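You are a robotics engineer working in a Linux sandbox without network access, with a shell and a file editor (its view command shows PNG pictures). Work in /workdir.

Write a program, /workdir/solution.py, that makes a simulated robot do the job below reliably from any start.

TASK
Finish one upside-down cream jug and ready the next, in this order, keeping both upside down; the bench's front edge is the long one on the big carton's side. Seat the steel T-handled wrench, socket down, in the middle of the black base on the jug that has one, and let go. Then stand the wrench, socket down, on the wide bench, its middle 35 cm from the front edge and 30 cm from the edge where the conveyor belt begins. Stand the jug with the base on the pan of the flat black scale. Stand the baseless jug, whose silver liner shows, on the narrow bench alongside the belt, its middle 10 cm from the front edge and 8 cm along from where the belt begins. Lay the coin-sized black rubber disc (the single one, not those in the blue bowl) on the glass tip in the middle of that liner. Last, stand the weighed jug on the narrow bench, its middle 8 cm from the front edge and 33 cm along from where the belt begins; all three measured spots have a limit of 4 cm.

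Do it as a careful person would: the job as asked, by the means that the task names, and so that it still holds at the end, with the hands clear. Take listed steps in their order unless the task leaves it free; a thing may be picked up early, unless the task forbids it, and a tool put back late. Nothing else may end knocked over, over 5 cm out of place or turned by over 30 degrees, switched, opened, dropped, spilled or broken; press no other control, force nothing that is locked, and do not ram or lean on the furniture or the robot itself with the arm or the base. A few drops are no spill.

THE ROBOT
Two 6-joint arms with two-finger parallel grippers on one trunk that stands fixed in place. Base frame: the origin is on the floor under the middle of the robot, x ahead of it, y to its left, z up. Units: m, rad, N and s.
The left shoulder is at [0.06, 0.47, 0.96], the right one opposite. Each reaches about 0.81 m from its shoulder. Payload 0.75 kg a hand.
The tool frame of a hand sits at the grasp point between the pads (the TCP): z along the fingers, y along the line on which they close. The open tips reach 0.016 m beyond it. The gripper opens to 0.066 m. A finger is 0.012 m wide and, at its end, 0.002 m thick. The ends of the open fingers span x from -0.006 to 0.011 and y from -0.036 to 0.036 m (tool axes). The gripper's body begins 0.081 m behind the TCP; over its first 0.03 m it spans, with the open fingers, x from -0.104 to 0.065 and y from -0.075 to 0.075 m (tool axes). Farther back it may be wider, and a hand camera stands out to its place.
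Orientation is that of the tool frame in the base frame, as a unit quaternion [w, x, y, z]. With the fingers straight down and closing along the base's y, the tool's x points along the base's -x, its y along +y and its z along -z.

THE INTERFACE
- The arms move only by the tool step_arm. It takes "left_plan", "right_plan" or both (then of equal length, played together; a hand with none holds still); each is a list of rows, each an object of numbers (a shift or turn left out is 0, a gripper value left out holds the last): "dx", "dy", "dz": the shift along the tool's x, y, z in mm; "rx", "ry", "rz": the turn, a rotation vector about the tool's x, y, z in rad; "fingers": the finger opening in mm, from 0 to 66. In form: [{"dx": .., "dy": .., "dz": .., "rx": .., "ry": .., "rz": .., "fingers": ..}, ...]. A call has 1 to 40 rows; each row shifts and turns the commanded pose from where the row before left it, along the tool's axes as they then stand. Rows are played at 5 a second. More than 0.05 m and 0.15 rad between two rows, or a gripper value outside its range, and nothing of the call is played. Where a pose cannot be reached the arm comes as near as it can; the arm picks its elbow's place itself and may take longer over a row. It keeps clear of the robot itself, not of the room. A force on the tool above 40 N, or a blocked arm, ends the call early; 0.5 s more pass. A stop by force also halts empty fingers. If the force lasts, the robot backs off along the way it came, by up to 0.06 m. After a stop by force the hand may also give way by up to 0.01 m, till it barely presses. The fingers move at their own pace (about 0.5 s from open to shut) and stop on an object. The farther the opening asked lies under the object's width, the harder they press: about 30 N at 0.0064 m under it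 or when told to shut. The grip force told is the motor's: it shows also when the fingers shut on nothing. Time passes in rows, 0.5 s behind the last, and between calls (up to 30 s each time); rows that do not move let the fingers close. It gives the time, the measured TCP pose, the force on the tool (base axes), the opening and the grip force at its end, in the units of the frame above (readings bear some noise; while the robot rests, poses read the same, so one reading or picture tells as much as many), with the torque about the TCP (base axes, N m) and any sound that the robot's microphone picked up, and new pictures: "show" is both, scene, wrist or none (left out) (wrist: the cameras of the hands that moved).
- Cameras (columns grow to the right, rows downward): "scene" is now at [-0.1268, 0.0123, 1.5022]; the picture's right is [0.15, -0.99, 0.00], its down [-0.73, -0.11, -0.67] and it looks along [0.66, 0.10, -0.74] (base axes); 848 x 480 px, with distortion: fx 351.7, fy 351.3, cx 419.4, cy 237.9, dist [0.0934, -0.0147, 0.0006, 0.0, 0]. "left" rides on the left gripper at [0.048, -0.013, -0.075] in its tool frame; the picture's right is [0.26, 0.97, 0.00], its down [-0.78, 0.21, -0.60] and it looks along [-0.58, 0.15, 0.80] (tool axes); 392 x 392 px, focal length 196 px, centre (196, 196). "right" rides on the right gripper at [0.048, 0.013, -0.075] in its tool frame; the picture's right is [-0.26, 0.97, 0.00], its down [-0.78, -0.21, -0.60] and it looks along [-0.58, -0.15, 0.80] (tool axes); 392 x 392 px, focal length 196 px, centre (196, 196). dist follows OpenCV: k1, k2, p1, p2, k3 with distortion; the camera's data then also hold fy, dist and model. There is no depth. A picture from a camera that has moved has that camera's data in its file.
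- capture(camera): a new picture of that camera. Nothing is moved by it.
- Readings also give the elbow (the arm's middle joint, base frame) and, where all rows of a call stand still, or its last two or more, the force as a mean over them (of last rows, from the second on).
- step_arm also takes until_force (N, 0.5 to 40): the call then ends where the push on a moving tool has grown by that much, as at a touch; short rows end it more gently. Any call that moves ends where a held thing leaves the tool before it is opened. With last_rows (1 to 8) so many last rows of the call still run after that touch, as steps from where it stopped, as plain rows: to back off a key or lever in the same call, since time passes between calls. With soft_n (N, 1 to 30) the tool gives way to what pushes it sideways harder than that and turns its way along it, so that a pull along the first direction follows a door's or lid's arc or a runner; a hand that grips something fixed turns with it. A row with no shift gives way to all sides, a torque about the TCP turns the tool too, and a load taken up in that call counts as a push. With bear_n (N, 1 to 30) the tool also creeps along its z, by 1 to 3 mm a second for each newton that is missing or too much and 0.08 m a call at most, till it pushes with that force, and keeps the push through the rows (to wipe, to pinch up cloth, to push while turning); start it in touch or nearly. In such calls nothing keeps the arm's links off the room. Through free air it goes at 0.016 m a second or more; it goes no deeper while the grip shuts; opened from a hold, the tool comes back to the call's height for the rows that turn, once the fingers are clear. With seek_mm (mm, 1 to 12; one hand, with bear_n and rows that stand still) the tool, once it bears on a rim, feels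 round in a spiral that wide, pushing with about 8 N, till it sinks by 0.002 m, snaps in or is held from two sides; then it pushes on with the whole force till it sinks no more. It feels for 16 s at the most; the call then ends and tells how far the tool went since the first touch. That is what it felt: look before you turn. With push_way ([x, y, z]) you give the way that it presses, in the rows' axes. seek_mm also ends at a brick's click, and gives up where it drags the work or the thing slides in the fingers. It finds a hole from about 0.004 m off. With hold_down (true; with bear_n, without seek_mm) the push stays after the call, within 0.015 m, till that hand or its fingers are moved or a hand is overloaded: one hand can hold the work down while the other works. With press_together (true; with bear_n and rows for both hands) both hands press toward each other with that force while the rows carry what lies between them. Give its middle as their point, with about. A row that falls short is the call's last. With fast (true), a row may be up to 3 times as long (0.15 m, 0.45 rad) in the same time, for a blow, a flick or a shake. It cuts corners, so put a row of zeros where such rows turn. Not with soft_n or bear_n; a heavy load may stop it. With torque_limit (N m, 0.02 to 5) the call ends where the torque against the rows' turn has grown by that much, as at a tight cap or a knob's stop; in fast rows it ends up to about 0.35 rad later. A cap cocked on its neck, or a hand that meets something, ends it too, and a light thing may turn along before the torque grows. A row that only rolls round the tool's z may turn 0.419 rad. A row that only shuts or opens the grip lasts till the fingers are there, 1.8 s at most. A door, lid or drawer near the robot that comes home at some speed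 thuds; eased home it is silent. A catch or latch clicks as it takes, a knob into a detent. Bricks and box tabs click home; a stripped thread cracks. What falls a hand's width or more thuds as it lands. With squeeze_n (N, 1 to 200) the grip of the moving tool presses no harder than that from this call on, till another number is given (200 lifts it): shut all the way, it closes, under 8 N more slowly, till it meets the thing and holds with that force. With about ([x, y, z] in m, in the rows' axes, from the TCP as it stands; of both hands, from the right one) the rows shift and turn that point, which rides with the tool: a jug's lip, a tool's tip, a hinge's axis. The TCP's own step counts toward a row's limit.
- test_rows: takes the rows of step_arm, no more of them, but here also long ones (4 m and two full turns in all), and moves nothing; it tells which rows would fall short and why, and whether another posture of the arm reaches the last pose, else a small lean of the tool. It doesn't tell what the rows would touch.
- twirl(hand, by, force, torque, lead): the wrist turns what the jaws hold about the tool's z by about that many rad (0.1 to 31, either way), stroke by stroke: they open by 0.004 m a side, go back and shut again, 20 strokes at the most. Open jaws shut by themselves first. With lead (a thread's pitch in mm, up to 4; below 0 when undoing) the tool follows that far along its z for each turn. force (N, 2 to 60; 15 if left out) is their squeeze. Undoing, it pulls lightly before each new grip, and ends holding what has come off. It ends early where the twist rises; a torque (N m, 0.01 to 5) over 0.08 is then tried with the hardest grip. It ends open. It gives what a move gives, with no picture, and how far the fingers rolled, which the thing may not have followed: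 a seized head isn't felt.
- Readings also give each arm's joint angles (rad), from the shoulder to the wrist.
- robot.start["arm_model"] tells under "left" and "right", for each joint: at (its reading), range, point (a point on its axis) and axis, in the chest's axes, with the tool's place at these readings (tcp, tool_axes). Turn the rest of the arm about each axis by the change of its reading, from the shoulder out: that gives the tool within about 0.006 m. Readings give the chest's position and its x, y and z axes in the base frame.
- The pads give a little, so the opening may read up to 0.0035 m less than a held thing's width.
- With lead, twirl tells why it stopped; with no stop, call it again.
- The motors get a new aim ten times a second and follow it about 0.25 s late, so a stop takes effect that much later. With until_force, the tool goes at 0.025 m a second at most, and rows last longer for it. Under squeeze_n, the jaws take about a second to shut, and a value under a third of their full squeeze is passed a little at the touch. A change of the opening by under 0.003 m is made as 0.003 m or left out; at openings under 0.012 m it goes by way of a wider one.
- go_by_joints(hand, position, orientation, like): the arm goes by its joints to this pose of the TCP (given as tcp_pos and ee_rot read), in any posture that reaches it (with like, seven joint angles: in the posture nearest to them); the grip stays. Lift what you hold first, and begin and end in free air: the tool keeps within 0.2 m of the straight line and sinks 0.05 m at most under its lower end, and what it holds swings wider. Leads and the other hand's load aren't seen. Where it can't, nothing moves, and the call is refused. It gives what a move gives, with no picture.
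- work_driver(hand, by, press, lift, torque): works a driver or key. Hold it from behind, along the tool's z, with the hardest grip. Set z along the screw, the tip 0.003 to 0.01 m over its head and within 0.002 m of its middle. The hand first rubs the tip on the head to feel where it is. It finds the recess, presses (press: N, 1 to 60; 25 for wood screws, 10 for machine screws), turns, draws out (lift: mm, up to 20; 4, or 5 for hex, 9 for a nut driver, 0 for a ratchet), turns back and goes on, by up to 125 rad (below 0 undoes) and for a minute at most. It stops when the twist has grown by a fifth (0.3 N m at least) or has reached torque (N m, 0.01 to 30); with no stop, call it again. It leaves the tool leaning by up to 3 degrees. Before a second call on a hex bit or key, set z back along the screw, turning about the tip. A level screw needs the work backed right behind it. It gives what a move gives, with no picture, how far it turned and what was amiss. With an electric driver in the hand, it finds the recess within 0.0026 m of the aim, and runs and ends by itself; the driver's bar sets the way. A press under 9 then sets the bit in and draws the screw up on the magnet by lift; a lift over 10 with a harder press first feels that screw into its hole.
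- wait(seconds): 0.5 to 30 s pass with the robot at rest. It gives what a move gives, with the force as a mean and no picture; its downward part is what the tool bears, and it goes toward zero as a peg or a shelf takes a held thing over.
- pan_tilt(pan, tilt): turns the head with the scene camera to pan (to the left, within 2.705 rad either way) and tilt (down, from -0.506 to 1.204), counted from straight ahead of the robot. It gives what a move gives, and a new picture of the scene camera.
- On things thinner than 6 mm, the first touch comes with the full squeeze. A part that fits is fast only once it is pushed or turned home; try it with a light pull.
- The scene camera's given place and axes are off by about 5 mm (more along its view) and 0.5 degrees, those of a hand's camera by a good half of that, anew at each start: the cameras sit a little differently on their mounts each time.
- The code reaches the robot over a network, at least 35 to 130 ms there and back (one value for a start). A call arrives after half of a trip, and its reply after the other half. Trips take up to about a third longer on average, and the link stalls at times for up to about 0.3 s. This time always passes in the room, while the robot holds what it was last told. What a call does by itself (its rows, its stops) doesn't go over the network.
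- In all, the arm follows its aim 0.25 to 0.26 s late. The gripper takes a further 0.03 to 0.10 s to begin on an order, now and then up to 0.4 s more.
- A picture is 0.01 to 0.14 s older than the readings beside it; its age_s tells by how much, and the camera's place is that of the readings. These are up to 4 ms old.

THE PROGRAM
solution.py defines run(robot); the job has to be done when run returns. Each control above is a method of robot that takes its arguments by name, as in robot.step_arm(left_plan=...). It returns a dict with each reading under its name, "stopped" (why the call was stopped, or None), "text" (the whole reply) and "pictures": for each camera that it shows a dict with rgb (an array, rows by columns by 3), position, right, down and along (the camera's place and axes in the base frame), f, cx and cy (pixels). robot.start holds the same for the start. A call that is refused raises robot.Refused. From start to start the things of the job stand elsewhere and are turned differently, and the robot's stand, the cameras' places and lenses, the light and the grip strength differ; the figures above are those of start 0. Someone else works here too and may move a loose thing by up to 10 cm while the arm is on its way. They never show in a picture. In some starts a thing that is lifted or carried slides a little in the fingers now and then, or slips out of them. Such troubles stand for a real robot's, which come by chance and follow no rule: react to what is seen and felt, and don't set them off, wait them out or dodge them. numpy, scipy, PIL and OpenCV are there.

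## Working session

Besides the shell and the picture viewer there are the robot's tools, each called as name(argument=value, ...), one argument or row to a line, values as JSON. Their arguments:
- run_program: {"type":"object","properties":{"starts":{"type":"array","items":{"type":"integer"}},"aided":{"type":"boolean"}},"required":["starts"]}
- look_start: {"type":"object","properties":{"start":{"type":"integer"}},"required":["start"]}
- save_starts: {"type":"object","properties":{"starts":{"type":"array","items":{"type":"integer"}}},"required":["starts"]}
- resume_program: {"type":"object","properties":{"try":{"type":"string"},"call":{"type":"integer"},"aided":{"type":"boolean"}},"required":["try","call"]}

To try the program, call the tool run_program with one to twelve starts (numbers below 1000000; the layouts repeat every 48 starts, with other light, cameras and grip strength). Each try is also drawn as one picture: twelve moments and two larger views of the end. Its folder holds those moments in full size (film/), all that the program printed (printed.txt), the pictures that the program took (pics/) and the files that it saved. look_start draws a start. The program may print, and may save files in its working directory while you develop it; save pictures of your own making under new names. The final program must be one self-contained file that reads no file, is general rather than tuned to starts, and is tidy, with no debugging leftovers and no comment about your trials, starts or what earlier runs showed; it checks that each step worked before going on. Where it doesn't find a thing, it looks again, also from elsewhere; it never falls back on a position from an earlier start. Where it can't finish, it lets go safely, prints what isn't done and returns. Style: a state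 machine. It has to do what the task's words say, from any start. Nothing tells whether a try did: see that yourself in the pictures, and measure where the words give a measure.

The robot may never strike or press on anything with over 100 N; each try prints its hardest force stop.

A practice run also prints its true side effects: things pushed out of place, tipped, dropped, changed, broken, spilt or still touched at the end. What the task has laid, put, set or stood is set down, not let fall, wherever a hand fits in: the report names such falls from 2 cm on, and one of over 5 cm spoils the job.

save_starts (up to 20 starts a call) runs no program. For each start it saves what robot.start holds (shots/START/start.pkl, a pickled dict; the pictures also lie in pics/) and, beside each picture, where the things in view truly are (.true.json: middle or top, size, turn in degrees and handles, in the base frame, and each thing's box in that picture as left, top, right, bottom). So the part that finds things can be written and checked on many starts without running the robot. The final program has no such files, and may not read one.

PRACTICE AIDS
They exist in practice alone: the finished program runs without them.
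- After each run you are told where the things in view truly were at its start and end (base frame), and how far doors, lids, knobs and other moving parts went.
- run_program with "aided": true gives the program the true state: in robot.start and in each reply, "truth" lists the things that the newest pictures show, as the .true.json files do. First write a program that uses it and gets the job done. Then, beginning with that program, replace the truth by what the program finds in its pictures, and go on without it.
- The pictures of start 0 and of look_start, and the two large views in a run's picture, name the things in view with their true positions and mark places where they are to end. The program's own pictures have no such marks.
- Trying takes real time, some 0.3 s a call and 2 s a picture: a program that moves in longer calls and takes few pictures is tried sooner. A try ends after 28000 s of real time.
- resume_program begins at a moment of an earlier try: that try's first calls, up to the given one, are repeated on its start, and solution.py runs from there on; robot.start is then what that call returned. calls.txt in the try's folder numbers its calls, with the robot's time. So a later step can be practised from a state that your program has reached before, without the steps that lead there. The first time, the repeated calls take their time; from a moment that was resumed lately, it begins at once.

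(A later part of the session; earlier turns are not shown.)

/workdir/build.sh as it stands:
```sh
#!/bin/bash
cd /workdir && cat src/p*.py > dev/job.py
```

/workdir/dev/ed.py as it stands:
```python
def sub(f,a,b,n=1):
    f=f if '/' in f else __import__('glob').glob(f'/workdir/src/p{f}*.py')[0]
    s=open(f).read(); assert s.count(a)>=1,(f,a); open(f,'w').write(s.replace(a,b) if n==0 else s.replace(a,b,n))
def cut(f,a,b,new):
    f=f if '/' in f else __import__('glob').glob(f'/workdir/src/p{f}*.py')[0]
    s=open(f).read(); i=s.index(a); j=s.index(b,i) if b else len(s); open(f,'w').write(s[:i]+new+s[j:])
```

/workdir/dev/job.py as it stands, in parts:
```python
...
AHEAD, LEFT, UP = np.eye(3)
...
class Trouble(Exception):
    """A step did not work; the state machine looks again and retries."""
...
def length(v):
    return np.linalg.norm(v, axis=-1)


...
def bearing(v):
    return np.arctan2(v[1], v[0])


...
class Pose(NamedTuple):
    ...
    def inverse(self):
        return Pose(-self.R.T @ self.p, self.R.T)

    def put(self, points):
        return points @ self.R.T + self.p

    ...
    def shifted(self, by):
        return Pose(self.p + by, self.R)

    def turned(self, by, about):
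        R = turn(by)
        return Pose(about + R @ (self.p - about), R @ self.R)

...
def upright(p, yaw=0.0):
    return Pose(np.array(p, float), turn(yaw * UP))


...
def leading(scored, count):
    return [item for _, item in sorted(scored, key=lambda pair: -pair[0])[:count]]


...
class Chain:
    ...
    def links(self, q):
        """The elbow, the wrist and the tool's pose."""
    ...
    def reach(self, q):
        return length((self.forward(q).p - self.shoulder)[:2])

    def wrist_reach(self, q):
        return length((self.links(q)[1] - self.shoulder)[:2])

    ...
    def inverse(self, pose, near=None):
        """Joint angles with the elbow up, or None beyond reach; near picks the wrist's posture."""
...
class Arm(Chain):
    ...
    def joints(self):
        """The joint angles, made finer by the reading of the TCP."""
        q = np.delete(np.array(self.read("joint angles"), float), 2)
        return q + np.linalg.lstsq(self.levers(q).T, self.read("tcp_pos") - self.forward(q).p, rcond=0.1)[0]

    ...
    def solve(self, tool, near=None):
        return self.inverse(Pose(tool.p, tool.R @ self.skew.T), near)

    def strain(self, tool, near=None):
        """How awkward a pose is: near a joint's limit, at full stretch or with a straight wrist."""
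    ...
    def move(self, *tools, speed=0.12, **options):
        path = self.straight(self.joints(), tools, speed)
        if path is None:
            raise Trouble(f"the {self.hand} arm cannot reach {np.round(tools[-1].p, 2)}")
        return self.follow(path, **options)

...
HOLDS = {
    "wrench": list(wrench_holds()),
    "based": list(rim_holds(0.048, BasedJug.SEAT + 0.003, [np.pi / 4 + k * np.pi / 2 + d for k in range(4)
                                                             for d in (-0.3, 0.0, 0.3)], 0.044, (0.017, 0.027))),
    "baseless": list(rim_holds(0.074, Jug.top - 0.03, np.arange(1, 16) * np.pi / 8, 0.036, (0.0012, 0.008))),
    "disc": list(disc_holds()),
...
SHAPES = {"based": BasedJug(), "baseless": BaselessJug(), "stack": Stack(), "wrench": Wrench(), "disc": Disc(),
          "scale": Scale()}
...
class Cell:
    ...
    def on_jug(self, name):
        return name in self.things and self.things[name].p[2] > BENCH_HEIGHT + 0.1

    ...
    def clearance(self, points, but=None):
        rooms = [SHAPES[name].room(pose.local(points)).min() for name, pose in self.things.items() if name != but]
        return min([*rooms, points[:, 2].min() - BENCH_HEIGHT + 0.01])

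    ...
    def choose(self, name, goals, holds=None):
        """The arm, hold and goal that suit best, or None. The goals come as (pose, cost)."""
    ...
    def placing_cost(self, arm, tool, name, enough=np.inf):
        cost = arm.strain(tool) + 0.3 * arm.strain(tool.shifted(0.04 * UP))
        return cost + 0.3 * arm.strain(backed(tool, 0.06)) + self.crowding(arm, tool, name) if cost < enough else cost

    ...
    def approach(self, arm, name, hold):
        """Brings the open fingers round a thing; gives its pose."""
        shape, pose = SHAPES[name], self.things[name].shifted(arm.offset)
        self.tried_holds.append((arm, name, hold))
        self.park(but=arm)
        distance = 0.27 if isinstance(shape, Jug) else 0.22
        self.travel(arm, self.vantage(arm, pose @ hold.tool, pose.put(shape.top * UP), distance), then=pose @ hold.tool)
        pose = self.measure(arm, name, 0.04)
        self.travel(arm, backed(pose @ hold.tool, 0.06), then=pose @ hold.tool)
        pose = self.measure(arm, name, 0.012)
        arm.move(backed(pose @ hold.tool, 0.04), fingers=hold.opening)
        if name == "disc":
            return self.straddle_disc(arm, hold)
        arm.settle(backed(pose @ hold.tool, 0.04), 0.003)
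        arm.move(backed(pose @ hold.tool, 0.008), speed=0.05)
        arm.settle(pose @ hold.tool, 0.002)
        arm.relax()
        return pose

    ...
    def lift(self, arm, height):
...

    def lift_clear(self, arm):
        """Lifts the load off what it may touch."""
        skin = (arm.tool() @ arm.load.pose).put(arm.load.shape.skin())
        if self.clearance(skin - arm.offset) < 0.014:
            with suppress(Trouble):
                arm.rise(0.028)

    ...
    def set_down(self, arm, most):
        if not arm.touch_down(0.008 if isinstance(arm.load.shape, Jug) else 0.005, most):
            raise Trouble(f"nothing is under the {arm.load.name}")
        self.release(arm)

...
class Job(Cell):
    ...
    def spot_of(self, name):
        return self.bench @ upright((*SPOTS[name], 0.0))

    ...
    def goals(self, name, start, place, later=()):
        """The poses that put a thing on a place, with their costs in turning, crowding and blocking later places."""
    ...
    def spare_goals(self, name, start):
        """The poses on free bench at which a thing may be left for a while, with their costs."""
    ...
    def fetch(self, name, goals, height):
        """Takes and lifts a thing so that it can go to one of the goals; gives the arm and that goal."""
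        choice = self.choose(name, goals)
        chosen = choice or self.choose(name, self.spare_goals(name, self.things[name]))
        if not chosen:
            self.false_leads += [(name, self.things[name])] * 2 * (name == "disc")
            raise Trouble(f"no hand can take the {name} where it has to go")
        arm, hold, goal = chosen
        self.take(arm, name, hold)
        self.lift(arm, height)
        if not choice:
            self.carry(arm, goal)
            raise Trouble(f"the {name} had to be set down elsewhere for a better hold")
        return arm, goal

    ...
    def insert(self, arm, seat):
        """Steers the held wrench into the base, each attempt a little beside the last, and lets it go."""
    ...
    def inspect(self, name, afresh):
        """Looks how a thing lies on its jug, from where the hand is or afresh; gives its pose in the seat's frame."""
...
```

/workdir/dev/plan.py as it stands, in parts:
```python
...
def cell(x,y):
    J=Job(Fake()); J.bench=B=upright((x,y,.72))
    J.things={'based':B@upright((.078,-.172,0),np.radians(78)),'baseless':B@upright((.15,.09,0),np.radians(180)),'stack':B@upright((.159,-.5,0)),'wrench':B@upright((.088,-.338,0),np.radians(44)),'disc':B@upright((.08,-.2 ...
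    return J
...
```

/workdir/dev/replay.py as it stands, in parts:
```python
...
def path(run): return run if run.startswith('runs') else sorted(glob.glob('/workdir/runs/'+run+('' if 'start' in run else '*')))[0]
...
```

```bash
cd /workdir && cat src/p3*.py; cat /tmp/slips.py
```

```text
# ---------------------------------------------------------------- the arms

SIDE = {"left": 1, "right": -1}
UPPER_ARM, UPPER_BEND, FOREARM, HAND = 0.30585, 0.196, 0.3, 0.1997
LIMITS = np.array([[-3.054, 3.054], [-1.815, 1.221], [0.035, 3.106], [-3.054, 3.054], [-1.832, 2.199], [-3.054, 3.054]])
WIDE_OPEN = 0.066
HIGH = 1.1                     # of the TCP, for travelling over the things
LIFTING_REACH = 0.53           # of the wrist; farther out, the shoulder is too weak to lift a load


def rot_y(angle):
    c, s = np.cos(angle), np.sin(angle)
    return np.array([[c, 0, s], [0, 1, 0], [-s, 0, c]])


def rot_z(angle):
    c, s = np.cos(angle), np.sin(angle)
    return np.array([[c, -s, 0], [s, c, 0], [0, 0, 1]])


class Chain:
    """The kinematics of one arm."""

    def __init__(self, hand):
        self.shoulder = np.array([0.06, 0.47 * SIDE[hand], 0.96])
        self.mirror = np.where([1, 0, 0, 1, 0, 1], -SIDE[hand], 1.0)

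    def links(self, q):
        """The elbow, the wrist and the tool's pose."""
        swivel, shoulder, elbow, roll, bend, spin = q * self.mirror
        elbow_at = self.shoulder + UPPER_ARM * (rot_z(swivel) @ rot_y(shoulder + UPPER_BEND))[:, 2]
        forearm = rot_z(swivel) @ rot_y(shoulder + elbow)
        wrist_at = elbow_at + FOREARM * forearm[:, 2]
        R = forearm @ rot_z(roll) @ rot_y(bend) @ rot_z(spin)
        return elbow_at, wrist_at, Pose(wrist_at + HAND * R[:, 2], R)

    def forward(self, q):
        return self.links(q)[2]

    def stretch(self, q):
        return length(self.links(q)[1] - self.shoulder)

    def reach(self, q):
        return length((self.forward(q).p - self.shoulder)[:2])

    def wrist_reach(self, q):
        return length((self.links(q)[1] - self.shoulder)[:2])

    def levers(self, q, point=np.zeros(3)):
        """How a point of the tool moves with each joint."""
        moved = np.array([self.forward(q + 1e-4 * e).put(point) for e in np.eye(6)])
        return (moved - self.forward(q).put(point)) / 1e-4

    def inverse(self, pose, near=None):
        """Joint angles with the elbow up, or None beyond reach; near picks the wrist's posture."""
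        wrist = pose.p - HAND * pose.R[:, 2] - self.shoulder
        d = length(wrist)
        if not 0.12 < d < UPPER_ARM + FOREARM - 0.002:
            return None
        swivel, slope = bearing(wrist), np.arctan2(length(wrist[:2]), wrist[2])
        shoulder = slope - np.arccos((UPPER_ARM ** 2 + d * d - FOREARM ** 2) / (2 * UPPER_ARM * d)) - UPPER_BEND
        pitch = slope + np.arccos((FOREARM ** 2 + d * d - UPPER_ARM ** 2) / (2 * FOREARM * d))
        return self.oriented(np.array([swivel, shoulder, pitch - shoulder]) * self.mirror[:3], pose.R, near)

    def oriented(self, q, R, near=None):
        """The first three of these joint angles, and those of the wrist that then give the tool the axes R."""
        arm = q[:3] * self.mirror[:3]
        M = (rot_z(arm[0]) @ rot_y(arm[1] + arm[2])).T @ R
        roll, bend, spin = bearing(M[:, 2]), np.arccos(np.clip(M[2, 2], -1, 1)), np.arctan2(M[2, 1], -M[2, 0])
        ways = np.array([[*arm, roll, bend, spin], [*arm, wrap(roll + np.pi), -bend, wrap(spin + np.pi)]]) * self.mirror
        if near is None:
            return min(ways, key=lambda way: abs(way[3]) + 0.35 * abs(way[5]))
        ways[:, 3::2] = near[3::2] + wrap(ways[:, 3::2] - near[3::2])
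        return min(ways, key=lambda way: np.abs(way - near).sum())


def margin(q):
    return -1.0 if q is None else min((q - LIMITS[:, 0]).min(), (LIMITS[:, 1] - q).min())


def eased(duration):
    t = np.linspace(0, 1, int(duration * 7.5) + 3)[1:]
    return t * t * (3 - 2 * t)


class Link:
    """The robot and its latest readings."""

    def __init__(self, robot):
        self.robot = robot
        self.now = dict(robot.start)

    def call(self, name, **arguments):
        try:
            reply = getattr(self.robot, name)(**arguments)
        except self.robot.Refused as refusal:
            raise Refusal(f"{name} was refused: {refusal}") from refusal
        self.now.update(reply)
        return reply


class Arm(Chain):
    """Moves one arm so that the tool, not only its command, follows a path.

    Each joint trails its command by a dead band of friction. The band's middle is learnt from the
    readings, and the command leads the joint by half the band. The tool's true axes differ from the
    read ones by a skew, which is learnt from how upright things look to the hand's camera."""

    BODY = np.vstack([grid([-0.028, 0.028], np.linspace(-0.075, 0.075, 7), [-0.081, -0.112]),
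                      grid([-0.104, -0.065], [-0.022, 0.022], [-0.095, -0.125]),
                      grid([0.062], [-0.026, 0.026], [-0.065, -0.095]),
                      grid([-0.03, 0.03], [-0.025, 0.025], [-0.15, -0.2])])

    def __init__(self, link, hand):
        super().__init__(hand)
        self.link, self.hand = link, hand
        self.aim = self.forward(self.joints())
        self.sag = np.zeros(6)
        self.skew = np.eye(3)
        self.mount = None
        self.offset = np.zeros(3)  # where this hand finds things, less where the head finds them
        self.load = None           # what it holds

    def read(self, name):
        return self.link.now[f"{self.hand}_{name}"]

    def joints(self):
        """The joint angles, made finer by the reading of the TCP."""
        q = np.delete(np.array(self.read("joint angles"), float), 2)
        return q + np.linalg.lstsq(self.levers(q).T, self.read("tcp_pos") - self.forward(q).p, rcond=0.1)[0]

    def read_pose(self):
        return self.forward(self.joints())

    def width(self):
        return self.read("gripper_width")

    def holds(self):
        return bool(self.load) and self.width() > 0.4 * self.load.width

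    def is_laden(self):
        return bool(self.load) and not isinstance(self.load.shape, Disc)

    def is_overdrawn(self, q):
        """Whether the load is so far out that the shoulder can hardly lift it."""
        return self.is_laden() and self.reach(q) > 0.64

    def is_taxed(self, q):
        """Whether the friction of shoulder and elbow passes for a hard push if one lifts while the other sinks."""
        return self.stretch(q) > (0.51 if self.is_laden() else 0.575)

    def tool(self, q=None):
        pose = self.read_pose() if q is None else self.forward(q)
        return Pose(pose.p, pose.R @ self.skew)

    def solve(self, tool, near=None):
        return self.inverse(Pose(tool.p, tool.R @ self.skew.T), near)

    def strain(self, tool, near=None):
        """How awkward a pose is: near a joint's limit, at full stretch or with a straight wrist."""
        q = self.solve(tool, near)
        if margin(q) < 0.06:
            return np.inf
        stretch = self.stretch(q)
        return (4 * max(0.3 - margin(q), 0) + 30 * max(stretch - 0.52, 0) + 200 * max(stretch - 0.58, 0)
                + 4 * max(0.35 - abs(q[4]), 0) * (0.5 + abs(q[3])) + 40 * max(0.2 - abs(q[4]), 0)
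                + 0.3 * q[3] ** 2 + 0.05 * q[5] ** 2)

    def level(self, thing):
        """Corrects the skew by a thing that is known to be upright, and gives that thing's corrected pose."""
        tool = self.tool()
        skew = turn_of(self.read_pose().R.T @ turn(-thing.tilt()) @ tool.R)
        self.skew = turn(skew * min(1.0, 0.14 / max(length(skew), 1e-6)))
        return self.tool() @ tool.inverse() @ thing

    def body(self, q):
        """Points on the hand and the forearm."""
        elbow, wrist, _ = self.links(q)
        forearm = np.linspace(elbow, wrist, 7) - 0.035 * UP
        return np.vstack([self.tool(q).put(self.BODY), forearm])

    def friction(self, q):
        """Middle and half width of each joint's dead band."""
        _, wrist, tool = self.links(q)
        reach = length(((tool.p + wrist) / 2 - self.shoulder)[:2])
        middle = self.sag + np.array([0, 0.005 + 0.03 * reach, 0.003, 0, 0.001, 0])
        if self.is_laden():
            middle += self.reach(q) * np.array([0, 0.03, 0.006, 0, 0, 0])
        return middle, np.array([0.003, 0.002 + 0.039 * reach, 0.008, 0.0025, 0.0045, 0.003])

    def lag(self):
        q = self.joints()
        commanded = self.inverse(self.aim, q)
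        return self.friction(q)[0] if commanded is None else np.clip(q - commanded, -0.08, 0.08)

    def call(self, name, **arguments):
        reply = self.link.call(name, **arguments)
        if reply["stopped"]:
            self.aim = self.read_pose()
            kind = Overload if "force" in reply["stopped"] else Trouble
            raise kind(f"the {self.hand} arm was stopped: {reply['stopped']}")
        return reply

    def send(self, poses, fingers=None, rest=0, **options):
        rows = []
        for pose in poses:
            step = self.aim.inverse() @ pose
            spin = turn_of(step.R)
            parts = int(max(length(step.p) / 0.045, length(spin) / 0.14)) + 1
            for k in range(parts):
                shift = turn(spin * k / parts).T @ step.p * 1000 / parts
                rows.append(dict(zip(("dx", "dy", "dz", "rx", "ry", "rz"), np.r_[shift, spin / parts].tolist())))
            self.aim = pose
        rows += [{"dx": 0.0} for _ in range(rest)]
        if fingers is not None:
            rows[0]["fingers"] = float(fingers * 1000)
        for first in range(0, len(rows), 40):
            reply = self.call("step_arm", **{self.hand + "_plan": rows[first:first + 40]}, **options)
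            if "out of reach" in reply["text"]:
                self.aim = self.read_pose()
                self.reset()
                raise Trouble(f"the {self.hand} arm fell short")
        return reply

    def by_joints(self, q):
        q = q - self.friction(q)[0]
        pose = self.forward(q)
        self.call("go_by_joints", hand=self.hand, position=pose.p.tolist(), like=np.insert(q, 2, 0.0).tolist(),
                  orientation=np.roll(Rotation.from_matrix(pose.R).as_quat(), 1).tolist())
        self.aim = pose

    def reset(self):
        """Makes the commanded pose known exactly, from which the rows are counted."""
        with suppress(Refusal):
            self.by_joints(self.joints())

    def relax(self):
        """Puts the command in the middle of the dead bands, so that the arm stays put when the fingers move."""
        q = self.joints()
        self.send([self.forward(q - self.friction(q)[0])])

    def follow(self, path, **options):
        """Plays a path, and resumes it after a stop that the joints' friction may have caused.

        Each joint then makes up for what it has given way as it goes on, not before."""
        for _ in range(3):
            try:
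                return self.play(self.stairs(path), **options)
            except Overload:
                q = self.joints()
                if not self.is_taxed(q) or (self.load and not self.holds()):
                    raise
                rest = np.array(path[np.argmin(length(np.array(path) - q)):])
                gone = np.cumsum(np.abs(np.diff(rest, axis=0, prepend=rest[:1])), 0)
                path = list(rest + (q - rest[0]) * (1 - gone / np.maximum(gone[-1], 1e-3)))
        return self.play(self.stairs(path), **options)

    def stairs(self, path):
        """The path with a taxed shoulder and elbow taking turns where they would work against each other."""
        points, rows = np.array([self.joints(), *path]), []
        steps = np.diff(points, axis=0)[:, 1:3] * [0.6, 0.35]
        rise = 0.02 if self.load and isinstance(self.load.shape, Jug) else 0.04
        for opposed, part in groupby(range(len(path)), lambda k: steps[k].prod() < 0 and self.is_taxed(path[k])):
            part = list(part)
            if not opposed:
                rows += [path[k] for k in part]
                continue
            climbed = np.r_[0, np.cumsum(np.abs(steps[part]).min(1))]
            marks = np.linspace(0, climbed[-1], int(climbed[-1] / rise) + 2)
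            corners = np.column_stack([np.interp(marks, climbed, joint) for joint in points[part[0]:part[-1] + 2].T])
            for a, b in zip(corners, corners[1:]):
                top = (a + b) / 2
                lifted = top[1:3] - np.minimum(a, b)[1:3]
                top += [0, *-lifted, 0, lifted.sum() * np.cos(top[3]), 0]
                rows += self.swung(a, top, 0.08) + self.swung(top, b, 0.08)
        return rows

    def play(self, path, **options):
        """Plays a list of joint angles, one a row. A taxed shoulder or elbow that rests leans the other's way."""
        before, lag = self.joints(), self.lag()
        q, way, poses = before, np.zeros(6), []
        for goal in path:
            moving = np.abs(goal - q) > 0.0015
            way, q = np.where(moving, np.sign(goal - q), way), np.where(moving, goal, q)
            if moving[1] != moving[2] and self.is_taxed(goal):
                way[1:3] = way[1:3] @ moving[1:3] * np.where(moving[1:3], 1, [0.9, 1.2])
            middle, half = self.friction(goal)
            lag = np.where(way == 0, lag, middle - way * half)
            poses.append(self.forward(goal - lag))
        reply = self.send(poses, **options)
        lag, (middle, half) = self.lag(), self.friction(path[-1])
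        slid = (self.joints() - before) * way > 0.004
        self.sag += 0.5 * (np.where(slid, lag + way * half, np.clip(middle, lag - half, lag + half)) - middle)
        return reply

    def swing(self, path, **options):
        """Follows a path in free air. Rows cannot take the wrist through its straight posture; the joints can."""
        for bent, part in groupby(range(len(path)), lambda k: abs(path[k][4]) > 0.17):
            part = list(part)
            if not bent:
                with suppress(Refusal):
                    self.by_joints(path[min(part[-1] + 1, len(path) - 1)])
                    continue
            self.follow([path[k] for k in part], **options)

    def straight(self, q, tools, speed):
        """Joint angles from q along straight lines through the tool poses, or None."""
        poses = [self.tool(q), *tools]
        legs = [(a, b.p - a.p, turn_of(a.R.T @ b.R)) for a, b in zip(poses, poses[1:])]
        ends = np.cumsum([max(length(shift), length(spin) / 5, 1e-4) / speed for _, shift, spin in legs])
        path = []
        for s in np.interp(eased(ends[-1]) * ends[-1], np.r_[0, ends], np.arange(len(legs) + 1)):
            k = min(int(s), len(legs) - 1)
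            start, shift, spin = legs[k]
            before, q = q, self.solve(Pose(start.p + shift * (s - k), start.R @ turn(spin * (s - k))), q)
            if margin(q) < 0.01 or np.abs(q - before).max() > 0.5:
                return None
            path.append(q)
        return path

    def swung(self, q, goal, speed):
        """Joint angles from q to the goal's, each joint going evenly."""
        duration = np.max(np.abs(goal - q) * [0.5, 0.5, 0.4, 0.2, 0.25, 0.2]) / speed
        return [q + (goal - q) * s for s in eased(duration)]

    def move(self, *tools, speed=0.12, **options):
        path = self.straight(self.joints(), tools, speed)
        if path is None:
            raise Trouble(f"the {self.hand} arm cannot reach {np.round(tools[-1].p, 2)}")
        return self.follow(path, **options)

    def rise(self, height):
        """Lifts the tool; where the shoulder is too weak for that, by the elbow."""
        q = self.joints()
        shift = self.links(q - [0, 0, height / FOREARM, 0, 0, 0])[1] - self.links(q)[1]
        lifted = self.solve(self.tool().shifted(shift), q)
        is_steep = shift[2] > 0.9 * length(shift)
        if self.is_overdrawn(q) and (is_steep or self.wrist_reach(q) > LIFTING_REACH) and margin(lifted) > 0.01:
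            self.follow(self.swung(q, lifted, 0.05))
        else:
            self.move(self.tool().shifted(height * UP), speed=0.05)
        if self.is_taxed(self.joints()):
            self.relax()

    def inch(self, shift, lip=-1.0):
        """Shifts the load finely: sideways by swivel and wrist and, while it is true sideways, down by the shoulder.

        The joints move in jerks, so each step goes by the readings. The last part of the way, as long as lip,
        is not steered. It ends where the load is held up."""
        foot, q, way = self.load.pose.p, self.joints(), np.zeros(6)
        goal, command = self.tool().put(foot) + shift, q - self.lag()
        for _ in range(30):
            before, q = q, self.joints()
            miss, levers = goal - self.tool(q).put(foot), self.levers(q, self.skew @ foot)
            need, (middle, half) = np.zeros(6), self.friction(q)
            if -miss[2] > lip:
                need[[0, 4]] = np.linalg.solve(levers[[0, 4], :2].T, miss[:2])
            aside, lead = np.abs(need) * length(levers), command - q + middle
            pushed = np.sign(need) * (aside > 0.0006)
            if shift[2] < 0 and miss[2] < -0.001 and lead[1] < half[1] + 0.014 and aside.max() < 0.001:
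                pushed[1], need[1] = 1, miss[2] / levers[1, 2]
            if not pushed.any() and not way.any():
                return
            lead = np.maximum(pushed * lead, 0.4 * half) + np.clip(0.6 * np.abs(need), 0.0015, 0.004)
            held = command - np.where(way == 0, q - before, 0.004 * way)
            command, way = np.where(pushed == 0, held, q - middle + pushed * lead), pushed
            self.send([self.forward(command)])

    def settle(self, tool, within):
        for _ in range(4):
            miss = self.tool().inverse() @ tool
            if length(miss.p) < within and length(turn_of(miss.R)) < 10 * within:
                break
            self.move(tool, speed=0.04)

    def touch_down(self, press, most):
        """Sinks in small steps till the tool stays behind its command by press more than it did in the air."""
        start, least = self.aim.p[2], np.inf
        self.move(self.tool().shifted(-0.003 * UP), speed=0.02)
        while start - self.aim.p[2] < most + press + 0.03:
            behind = self.read_pose().p[2] - self.aim.p[2]
            least = min(least, behind)
            if behind - least > press or self.read("wrist_force")[2] > 18:
                return True
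            self.send([self.aim.shifted(-0.003 * UP)])
        return False

    def grip(self, opening, force=200):
        self.send([], fingers=opening, rest=6, squeeze_n=force)
        return self.width()

    def picture(self):
        return self.send([], rest=1, show="wrist")["pictures"].get(self.hand) or \
            self.link.call("capture", camera=self.hand)["pictures"][self.hand]

    def look(self):
        picture, tool = self.picture(), self.tool()
        return View(picture, tool @ self.mount).without((Fingers(self.width()), tool))
import sys,glob,os; sys.path.insert(0,'/workdir/dev')
import rec, numpy as np, pickle
for d in sorted(glob.glob('/workdir/runs/03[2-9]*')+glob.glob('/workdir/runs/0[4-9]*')):
    if not os.path.exists(d+'/out.txt') or 'left the tool' not in open(d+'/out.txt').read(): continue
    f=open(d+'/log.pkl','rb'); n=-1; prev=None; tg=0
    while True:
        try: nm,k,r=pickle.load(f)
        except EOFError: break
        if nm=='note': continue
        n+=1
        for h in ('left','right'):
            if h+'_plan' in k and k[h+'_plan'][0].get('fingers')==0: tg=r['clock']; pg=r[h+'_tcp_pos']
        if r.get('stopped') and 'left the tool' in r['stopped']:
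            h='left' if 'left_plan' in k else 'right'
            print(d[-12:],n,r['stopped'][:18],len(k[h+'_plan']),'t since grip %.1f'%(r['clock']-tg),'from',prev[h+'_tcp_pos'],'to',r[h+'_tcp_pos'],'w',prev[h+'_gripper_width'],r[h+'_gripper_width'],r[h+'_grip_force'])
            if len(sys.argv)>1: print('   ',[l for l in r['text'].split('\n') if 'sound' in l or 'thud' in l])
        prev=r
```

```bash
cd /workdir && grep -c REFUSED runs/041*/out.txt; ./py /tmp/slips.py; for s in 55 108 53; do grep -v ' S ' runs/041_start$s/out.txt | awk '/stand_wrench/{f=1} /weigh_jug/{f=0} f' | cut -c1-170; done
```

```text
runs/041_start108/out.txt:0
runs/041_start50/out.txt:1
runs/041_start53/out.txt:0
runs/041_start55/out.txt:1
runs/041_start56/out.txt:1
runs/041_start57/out.txt:1
runs/041_start61/out.txt:1
runs/041_start63/out.txt:1
/036_start14 140 stopped in row 6 ( 6 t since grip 0.0 from [0.5329, -0.1608, 1.0076] to [0.5344, -0.1612, 1.01] w 0.0434 0.0 26.1
/036_start19 270 stopped in row 14  15 t since grip 14.5 from [0.4064, -0.1138, 1.1124] to [0.4363, -0.0305, 1.01] w 0.0227 0.0 9.0
/037_start19 58 stopped in row 12  34 t since grip 10.3 from [0.5425, -0.1448, 1.0228] to [0.5357, -0.1518, 1.0247] w 0.023 0.0 26.2
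/038_start21 191 stopped in row 12  32 t since grip 6.7 from [0.3941, -0.2071, 0.7711] to [0.3808, -0.221, 0.9081] w 0.0231 0.0 9.9
/039_start50 210 stopped in row 32  33 t since grip 10.3 from [0.4263, -0.206, 0.7654] to [0.3831, -0.1164, 1.1113] w 0.0228 0.0009 0.0
/039_start54 113 stopped in row 7 ( 8 t since grip 2.5 from [0.3381, -0.1386, 0.9813] to [0.3387, -0.1395, 1.0259] w 0.0237 0.0 25.9
/039_start61 107 stopped in row 13  26 t since grip 9.6 from [0.6252, 0.2773, 0.8083] to [0.6221, 0.2939, 0.8659] w 0.0076 0.0 17.4
/039_start62 23 stopped in row 8 ( 40 t since grip 7.6 from [0.3941, -0.2898, 0.811] to [0.3892, -0.2917, 0.8908] w 0.0069 0.0 25.6
/039_start62 225 stopped in row 6 ( 34 t since grip 9.1 from [0.5561, -0.2333, 1.0208] to [0.552, -0.2375, 1.0295] w 0.0239 0.0 26.0
/039_start66 113 stopped in row 7 ( 7 t since grip 2.8 from [0.3413, -0.1793, 0.9806] to [0.3396, -0.1798, 1.0276] w 0.0235 0.0 25.7
/039_start67 217 stopped in row 6 ( 29 t since grip 5.5 from [0.4307, -0.2095, 0.7679] to [0.4226, -0.214, 0.8519] w 0.0231 0.0 21.9
/040_start50 67 stopped in row 22  22 t since grip 15.0 from [0.4633, -0.1039, 1.0578] to [0.7461, 0.3152, 1.0166] w 0.0105 0.0 25.4
/040_start51 204 stopped in row 5 ( 5 t since grip 18.0 from [0.4444, -0.0374, 1.0024] to [0.4453, -0.0415, 0.9816] w 0.0235 0.0046 0.0
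/040_start51 246 stopped in row 30  40 t since grip 13.4 from [0.6054, -0.2295, 1.0178] to [0.5202, -0.2879, 1.0335] w 0.0236 0.0 25.9
/040_start55 21 stopped in row 6 ( 6 t since grip 2.2 from [0.3905, -0.3368, 0.7826] to [0.3923, -0.3352, 0.8168] w 0.007 0.0 20.2
/040_start56 210 stopped in row 6 ( 6 t since grip 7.8 from [0.5062, -0.1958, 1.0255] to [0.5071, -0.1951, 1.0228] w 0.0229 0.0 18.7
/040_start56 226 stopped in row 5 ( 5 t since grip 2.1 from [0.518, -0.2577, 1.0053] to [0.5178, -0.2592, 1.0369] w 0.0229 0.0 19.7
/040_start61 222 stopped in row 5 ( 6 t since grip 7.0 from [0.4545, -0.1877, 1.018] to [0.4521, -0.1907, 1.0388] w 0.0234 0.0 17.1
/041_start50 77 stopped in row 22  22 t since grip 18.5 from [0.7759, 0.3182, 1.0603] to [0.7819, 0.3476, 1.0298] w 0.0072 0.0 25.1
/041_start57 273 stopped in row 5 ( 5 t since grip 2.2 from [0.5161, -0.1494, 1.0077] to [0.5146, -0.1494, 1.0408] w 0.0231 0.0 18.4
/041_start61 125 stopped in row 1 ( 1 t since grip 15.3 from [0.447, -0.1872, 1.0208] to [0.4463, -0.1878, 1.0297] w 0.0234 0.0 16.3
#46 stand_wrench t=81.8 socket w [ 378. -172. 1000.] y-146 t0 z0.964; based va [ 383. -148.  841.] y78 t0 z0.72; baseless [445.  74. 841.] y180 t0 z0.72; rubber t [ 380. 
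  #48-48 choose left z [0.24, -0.95, -0.22] p [ 438.2 -159.7 1028.6] q [53.2 45.5 55.1 82.5 22.   6.8] dyaw 75 q [ 16.9  53.3  98.   20.9 -50.1  83.7] cpu 0.1
  #50 find H WrenchedJug 0.65/197 [ 372.9 -169.4  718.9] yaw 77.0 tilt [0.5 0.2] d [-16.4   9.7  -1.2]
  #52 find H WrenchedJug 0.72/172 [ 374.1 -171.1  719.5] yaw 77.4 tilt [0.2 0.1] d [ 0.7  0.5 -0.6]
  #48-57 take w 7.0 off [-15.5   9.4  -0.6] skew [0.6 0.  0. ] held-nominal [-0.   0.4  0.3] cpu 1.8
  #60 held H Wrench 0.73/102 [ 381.1 -175.5  988.3] yaw 37.8 tilt [ 4.  -2.7] d [ 2.5 -3.6 -2.9]
  #59-60 check_load w 7.0 socket w [ 382. -176. 1026.] y-145 t3 z0.983 cpu 2.1
  #61 REFUSED go_by_joints it found no way there; nothing moved
  #61 STOP stretch 0.554 go_by_joints was refused: it found no way there; nothing moved
  #64 held H Wrench 0.70/98 [649.2 299.3 762.2] yaw 105.2 tilt [-0.7  0.2] d [ 1.4  0.6 -0.8]
  #63-64 check_load w 7.0 socket w [649. 304. 798.] y-76 t2 z0.759 cpu 1.9
  #66 held H Wrench 0.77/108 [649.3 297.8 743. ] yaw 105.3 tilt [-0.6 -0.4] d [ 0.3 -0.1  0.7]
  #65-66 check_load w 7.0 socket w [649. 303. 779.] y-76 t2 z0.74 cpu 1.9
  #67-73 touch_down True lag [ -5.3   1.8 -10.7] F [-11.4, 2.4, 10.1] cpu 0.0
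#77 stand_wrench t=144.7 socket w [651. 305. 756.] y-73 t0 z0.72; based va [ 383. -148.  841.] y79 t0 z0.72; baseless [445.  74. 841.] y180 t0 z0.72; rubber t [ 380. -260
  #78-79 by_joints [ 11.4 -29.4 120.5  70.8  13.    6.1] [ 11.6 -29.  121.1  72.3  12.3   5.2] t 151.2 cpu 0.0
#49 stand_wrench t=82.7 socket w [ 429. -172. 1000.] y-146 t0 z0.964; based va [ 433. -148.  841.] y78 t0 z0.72; baseless [492.  97. 841.] y-4 t0 z0.72; rubber t [ 430. -
  #51-51 choose left z [0.38, -0.9, -0.22] p [ 482.4 -166.8 1028.6] q [52.8 52.7 41.5 58.5 16.6 31.2] dyaw 60 q [ 13.1  58.9  82.7   9.  -39.3  86.2] cpu 0.1
  #52-53 by_joints [ 56.9  14.3  89.  -54.8 -11.5 145.1] [ 56.5  13.2  88.5 -56.  -11.  146. ] t 95.2 cpu 0.0
  #55 find H WrenchedJug 0.64/214 [ 417.  -160.3  710.2] yaw 72.7 tilt [0.6 4.6] d [  5.1  25.4 -10.7]
  #56-57 by_joints [49.9 30.3 74.9 47.5 10.4 42.5] [50.  28.9 75.5 45.6  9.7 44.5] t 102.9 cpu 0.0
  #59 find H WrenchedJug 0.54/122 [ 436.  -176.6  723.7] yaw 72.7 tilt [-1.3 -1.2] d [-10.6  -7.3   8.2]
  #51-69 take w 5.2 off [-0.3 17.4  3.5] skew [ 2.7 -0.3  3.7] held-nominal [0.4 1.  0.1] cpu 1.9
  #72 held H Wrench 0.60/95 [ 435.4 -170.7  988.1] yaw 32.1 tilt [ 1.2 -5.1] d [-2.  -2.5  0. ]
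  #71-72 check_load w 5.2 socket w [ 427. -173. 1027.] y-147 t5 z0.981 cpu 2.3
  #75 STOP stretch 0.591 the left arm was stopped: stopped in row 11 (left hand): the force on the tool passed its limit at 40 N (the readings are from after the stop); t
  #76-77 by_joints [ 14.4  51.   54.6  33.3 -11.5  73.6] [ 14.3  51.3  53.6  32.6 -10.9  74.1] t 136.7 cpu 0.0
  #79 held H Wrench 0.67/106 [705.7 297.8 761.6] yaw 106.1 tilt [-0.1  1. ] d [-1.5 -0.6  0.3]
  #78-79 check_load w 5.2 socket w [701. 292. 804.] y-74 t2 z0.765 cpu 2.0
  #81 held H Wrench 0.59/95 [708.3 299.2 744.4] yaw 108.0 tilt [-0.1 -0. ] d [ 0.9  0.4 -0.6]
  #80-81 check_load w 5.2 socket w [702. 293. 787.] y-74 t1 z0.749 cpu 1.9
  #82-92 touch_down True lag [ -6.1   0.3 -15.1] F [-16.5, 3.2, 9.1] cpu 0.0
#96 stand_wrench t=163.2 socket w [705. 294. 756.] y-76 t0 z0.72; based va [ 433. -148.  841.] y78 t0 z0.72; baseless [492.  97. 841.] y-4 t0 z0.72; rubber t [ 430. -260.
  #97-98 by_joints [  5.6  14.3 100.8  10.7  15.6  52.6] [  5.8  15.1 100.9  10.7  15.   52.9] t 166.8 cpu 0.0
#50 stand_wrench t=92.1 socket w [ 328. -121. 1000.] y-146 t0 z0.964; based va [333. -98. 841.] y78 t0 z0.72; baseless [411. 114. 841.] y178 t0 z0.72; rubber t [ 330. -21
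  #52-52 choose left z [0.3, -0.93, -0.22] p [ 370.   -91.6 1028.5] q [ 56.4  25.5  90.9 -50.  -20.  138.6] dyaw 60 q [  3.4  48.2 115.2  -9.6 -60.9  96.7] cpu 0.1
  #53-54 by_joints [ 49.7  -0.5 120.6 -30.2 -13.3 107.4] [ 49.4  -1.4 120.2 -30.4 -12.8 107.6] t 104.7 cpu 0.0
  #56 find H WrenchedJug 0.76/232 [ 337.4 -104.8  715.2] yaw 80.3 tilt [-0.   4.5] d [33.1 12.5 -5.5]
  #58 find H WrenchedJug 0.65/157 [ 360.1 -115.7  724.3] yaw 81.5 tilt [-1.   0.4] d [-0.8 -7.   4.6]
  #52-63 take w 5.9 off [38.3  5.5  4.4] skew [ 1.4 -0.9  4.2] held-nominal [-0.2  1.1 -0.1] cpu 2.0
  #65 held H Wrench 0.69/121 [ 364.6 -118.5  993. ] yaw 46.3 tilt [ 0.7 -3.6] d [-4.7 -1.2  1.2]
  #64-65 check_load w 5.9 socket w [ 334. -128. 1023.] y-146 t3 z0.981 cpu 2.1
  #67 held H Wrench 0.70/123 [636.1 367.2 764.4] yaw 110.6 tilt [0.7 0.6] d [-0.1 -0.1 -1. ]
  #66-67 check_load w 5.9 socket w [625. 341. 807.] y-81 t1 z0.769 cpu 2.1
  #69 held H Wrench 0.71/126 [635.7 360.5 747. ] yaw 107.4 tilt [ 0.8 -0.4] d [ 0.9 -0.   0.1]
  #68-69 check_load w 5.9 socket w [623. 334. 790.] y-82 t2 z0.751 cpu 2.1
  #70-80 touch_down True lag [ -6.4   0.8 -10.4] F [-10.2, 1.2, 9.6] cpu 0.0
#84 stand_wrench t=156.9 socket w [625. 333. 756.] y-79 t0 z0.72; based va [333. -98. 841.] y79 t0 z0.72; baseless [411. 114. 841.] y178 t0 z0.72; rubber t [ 330. -210.  
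  #85-86 by_joints [  6.7 -29.5 123.8 -17.4   9.9 117.9] [  6.6 -29.  124.  -15.9   9.7 116.7] t 161.4 cpu 0.0
```

View /workdir/runs/041_start50/film.png

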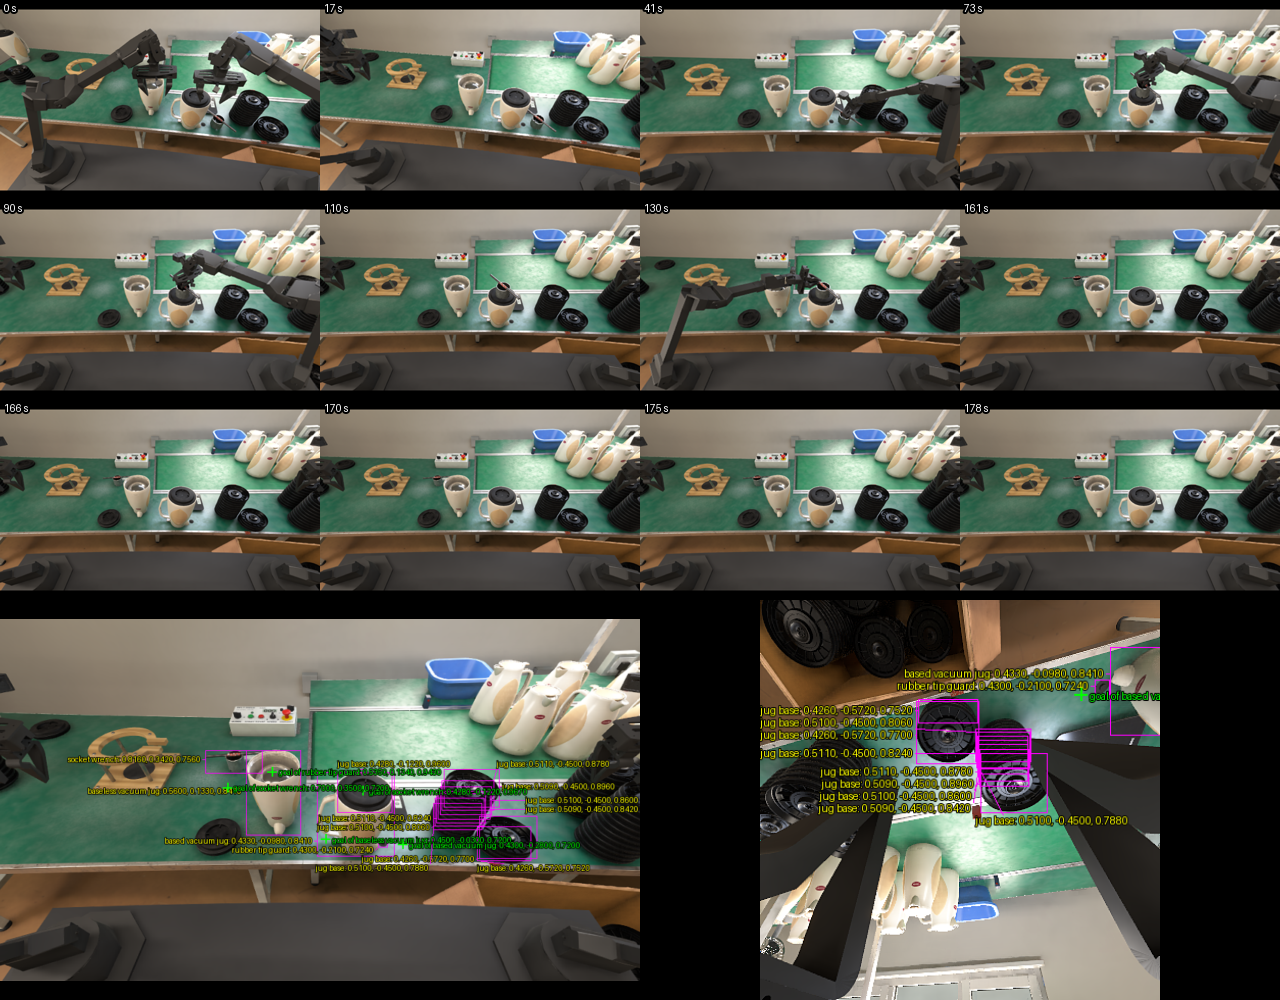

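```bash
cd /workdir && cp -r src src_bak_1430 && cat src/p0*.py && cat dev/exp_resume.py dev/state.py && cat /tmp/rr.py
```

```text
"""Finishes one upside-down jug and readies the next, as a state machine.

The head camera finds the bench and the things. A hand's own camera then measures each thing
against the fingers before it is taken, and every step is checked before the next one begins.
"""
from contextlib import suppress
from copy import copy
from itertools import combinations, cycle, groupby, product
from typing import NamedTuple

import cv2
import numpy as np
from scipy.spatial.transform import Rotation

# ---------------------------------------------------------------- geometry

AHEAD, LEFT, UP = np.eye(3)
ALL_ROUND = np.arange(-12, 12) * np.pi / 12


class Trouble(Exception):
    """A step did not work; the state machine looks again and retries."""


class Refusal(Trouble):
    """The robot did not take a call, and nothing has moved."""


class Overload(Trouble):
    """A move was stopped by force."""


def unit(v):
    return v / np.maximum(np.linalg.norm(v, axis=-1, keepdims=True), 1e-12)


def length(v):
    return np.linalg.norm(v, axis=-1)


def wrap(angle, period=2 * np.pi):
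    return (angle + period / 2) % period - period / 2


def turn(vector):
    return cv2.Rodrigues(np.asarray(vector, float))[0]


def turn_of(R):
    return Rotation.from_matrix(R).as_rotvec()


def heading(angle):
    return np.stack([np.cos(angle), np.sin(angle), np.zeros_like(angle, float)], -1)


def bearing(v):
    return np.arctan2(v[1], v[0])


def grid(*axes):
    return np.stack(np.meshgrid(*axes, indexing="ij"), -1).reshape(-1, len(axes))


class Pose(NamedTuple):
    p: np.ndarray
    R: np.ndarray

    def __matmul__(self, other):
        return Pose(self.p + self.R @ other.p, self.R @ other.R)

    def inverse(self):
        return Pose(-self.R.T @ self.p, self.R.T)

    def put(self, points):
        return points @ self.R.T + self.p

    def local(self, points):
        return (points - self.p) @ self.R

    def shifted(self, by):
        return Pose(self.p + by, self.R)

    def turned(self, by, about):
        R = turn(by)
        return Pose(about + R @ (self.p - about), R @ self.R)

    def yaw(self):
        return bearing(self.R[:, 0])

    def tilt(self):
        """The turn that has taken the z axis away from the vertical."""
        return unit(np.cross(UP, self.R[:, 2])) * np.arccos(np.clip(self.R[2, 2], -1, 1))


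def upright(p, yaw=0.0):
    return Pose(np.array(p, float), turn(yaw * UP))


def fingers_down(p, yaw, lean):
    """Fingers down, leaning forward toward the heading yaw and closing across it; the camera is behind."""
    return Pose(np.array(p, float), turn(yaw * UP) @ turn((np.pi - lean) * LEFT))
import sys; sys.path.insert(0,'/workdir/dev')
import numpy as np, rec, job, stub, traceback
from job import *
STATE='lay_disc'
def run(robot):
    sys.stdout=open('out.txt','w',buffering=1)
    import shutil; shutil.copy('/workdir/dev/job.py','job.py')
    R=rec.Rec(robot); stub.instrument(R); J=Job(R); rec.restore(J,job)
    for a in J.arms.values(): a.reset()
    J.weighed=True
    J.prepare=lambda:STATE
    try: J.run()
    except Exception: traceback.print_exc(file=sys.stdout)
    sys.stdout=sys.__stdout__
    print(''.join(l for l in open('out.txt') if l[0] not in ' #')[-700:])
import sys,pickle,io,contextlib
from replay import *
run,stop=sys.argv[1],int(sys.argv[2]); S={}
def plain(x):
    if hasattr(x,'_fields'): return (type(x).__name__,[plain(v) for v in x])
    return x
def hook(m,J,F):
    f=m.Arm.send
    def send(a,*p,**k):
        if F.n==stop and not S:
            S.update(arms={h:{n:plain(getattr(b,n)) for n in ('aim','sag','skew','mount','offset','load')} for h,b in J.arms.items()},things={n:plain(p) for n,p in J.things.items()},bench=plain(J.bench)); raise End
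        return f(a,*p,**k)
    m.Arm.send=send
with contextlib.redirect_stdout(io.StringIO()): replay(run,stop+5,hook=hook)
pickle.dump(S,open('/workdir/dev/state.pkl','wb')); print(S['arms']['left']['sag'],S['arms']['right']['sag'])
import sys; sys.path.insert(0,'/workdir/dev')
from plan import *
for x,y in CL:
    J=cell(x,y); W=J.things['wrench']=J.things['based']@upright(BasedJug.SEAT*UP,np.pi/4+np.pi/2)
    arm,h,g=J.choose('wrench',J.goals('wrench',W,J.spot_of('wrench')))
    arm.mount=Pose(np.array([.048,-.013,-.075]),np.eye(3)); T=W@h.tool; V=J.vantage(arm,T,W.put(.06*UP),.22); qv=arm.solve(V,arm.solve(T)); qb=arm.solve(backed(T,.06),arm.solve(T)); q=arm.solve(T.shifted(.028*UP),arm.solve(T))
    print(x,y,'z',T.R[:,2].round(2).tolist(),'vant',np.degrees(qv),'back',np.degrees(qb),'take',np.degrees(arm.solve(T)))
    J.things.pop('wrench'); arm.load=Load('wrench',Wrench(),h,h.tool.inverse(),W,.006,arm.sag)
    arm.joints=lambda:q
    def swing(path,**k):
        up=np.array([(arm.tool(p)@arm.load.pose).R[2,2] for p in path]); zs=np.array([arm.tool(p).R[2,2] for p in path])
        print('   rows',len(path),'max tilt %.0f'%np.degrees(np.arccos(up.min())),'z_up %.2f %.2f'%(zs.min(),zs.max()),'room %.3f'%min(J.room(arm,p) for p in path[3:-3]),'straight rows',sum(abs(p[4])<.17 for p in path),np.degrees(path[-1]), 'reach %.2f'%max(arm.reach(p) for p in path))
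    arm.swing=swing
    J.travel(arm,J.holding(arm,g.shifted(.04*UP)),then=J.holding(arm,g))
```

```bash
cd /workdir && PYTHONPATH=dev python3 - <<'E'
from ed import *
sub('3','''    def level(self, thing):''','''    def folded(self, tool, by):
        """The tool's pose with the hand swung sideways about the wrist, and the arm swivelled back to its bearing."""
        swung = tool.turned(by * UP, self.links(self.solve(tool))[1])
        return swung.turned((bearing(tool.p - self.shoulder) - bearing(swung.p - self.shoulder)) * UP, self.shoulder)

    def level(self, thing):''')
sub('5','''    def lift_clear(self, arm):''','''    def tow(self, name):
        """Brings a thing nearer that stands too far out for the shoulder to lift it, by the other joints."""
        options = []
        for arm, hold, by in product(self.arms.values(), HOLDS[name], (-1.1, -0.8, 0.8, 1.1)):
            tool = self.things[name].shifted(arm.offset) @ hold.tool
            if arm.strain(tool) < 25:
                nearer = arm.folded(tool, by)
                gain = arm.reach(arm.solve(tool)) - length((nearer.p - arm.shoulder)[:2])
                skin = (nearer @ hold.tool.inverse()).put(SHAPES[name].skin()) - arm.offset
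                cost = hold.cost + sum(self.placing_cost(arm, pose, name) for pose in (tool, nearer)) - 100 * gain
                if cost < np.inf and gain > 0.05 and self.clearance(skin, name) > 0.005:
                    options.append((-cost, (arm, hold, by)))
        for arm, hold, by in leading(options, 1):
            self.take(arm, name, hold)
            self.lift(arm, 0.028)
            arm.move(*[arm.folded(arm.tool(), by * share) for share in np.arange(1, 6) / 5], speed=0.06)
            self.set_down(arm, 0.06)

    def lift_clear(self, arm):''')
sub('6','''            self.false_leads += [(name, self.things[name])] * 2 * (name == "disc")
            raise Trouble(f"no hand can take the {name} where it has to go")''','''            if name == "disc":
                self.false_leads += [(name, self.things[name])] * 2
            elif name == "wrench" and not self.on_jug(name):
                self.tow(name)
            raise Trouble(f"no hand could take the {name} straight to where it has to go")''')
E
./build.sh; grep -n "def leading" -A4 src/*.py; cat > /tmp/tw.py <<'E'
import sys; sys.path.insert(0,'/workdir/dev')
from plan import *
J=cell(0.35,0.05); J.things['baseless']=upright((0.535,0.134,.72),0.)
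for x,y,yaw in [(.816,.342,-83),(.79,.3,-80),(.78,.25,-95),(.75,.2,-110),(.72,.12,-120),(.66,.05,-130),(.62,0,-135),(.80,.4,-60),(.77,.33,-45),(.76,.33,-20),(.75,.35,0),(.83,.3,-90)]:
    W=J.things['wrench']=upright((x,y,.72),np.radians(yaw))
    c=J.choose('wrench',J.goals('wrench',W,J.spot_of('wrench'))); c2=c or J.choose('wrench',J.spare_goals('wrench',W))
    print(x,y,yaw,'reach %.3f'%length((W.p-J.arms['left'].shoulder)[:2]),'direct',bool(c),'spare',bool(c2),end=' ')
    class E(Exception):pass
    def take(arm,name,hold):
        T=W@hold.tool; import inspect; by=inspect.currentframe().f_back.f_locals['by']; N=arm.folded(T,by); q=arm.solve(T)
        print(arm.hand,'by',by,np.degrees(q).round(),np.degrees(arm.solve(N,q)).round(),'wr %.3f'%arm.wrist_reach(q),(N@hold.tool.inverse()).p.round(3).tolist(),end=''); raise E
    J.take=take
    try: J.tow('wrench')
    except E: pass
    print()
E
./py /tmp/tw.py
```

```text
src/p2_vision.py:123:def leading(scored, count):
src/p2_vision.py-124-    return [item for _, item in sorted(scored, key=lambda pair: -pair[0])[:count]]
src/p2_vision.py-125-
src/p2_vision.py-126-
src/p2_vision.py-127-def fit(view, shape, pose, spread, expected=None, reaches=(6, 4, 2.5, 2, 1.5)):
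0.816 0.342 -83 reach 0.767 direct False spare False 
0.79 0.3 -80 reach 0.750 direct False spare False 
0.78 0.25 -95 reach 0.753 direct False spare False 
0.75 0.2 -110 reach 0.741 direct False spare False 
0.72 0.12 -120 reach 0.747 direct False spare False 
0.66 0.05 -130 reach 0.732 direct False spare False 
0.62 0 -135 reach 0.731 direct False spare False 
0.8 0.4 -60 reach 0.743 direct True spare True left by 1.1 [  7.  66.  61.  48. -25.  57.] [ 20.  66.  61. 101. -73.  40.] wr 0.539 [0.704, 0.436, 0.72]
0.77 0.33 -45 reach 0.724 direct True spare True left by 0.8 [ 17.  62.  66.  77. -34.  44.] [ 26.  62.  66. 105. -70.  45.] wr 0.530 [0.687, 0.372, 0.72]
0.76 0.33 -20 reach 0.714 direct False spare False 
0.75 0.35 0 reach 0.700 direct False spare False 
0.83 0.3 -90 reach 0.789 direct False spare False 
```

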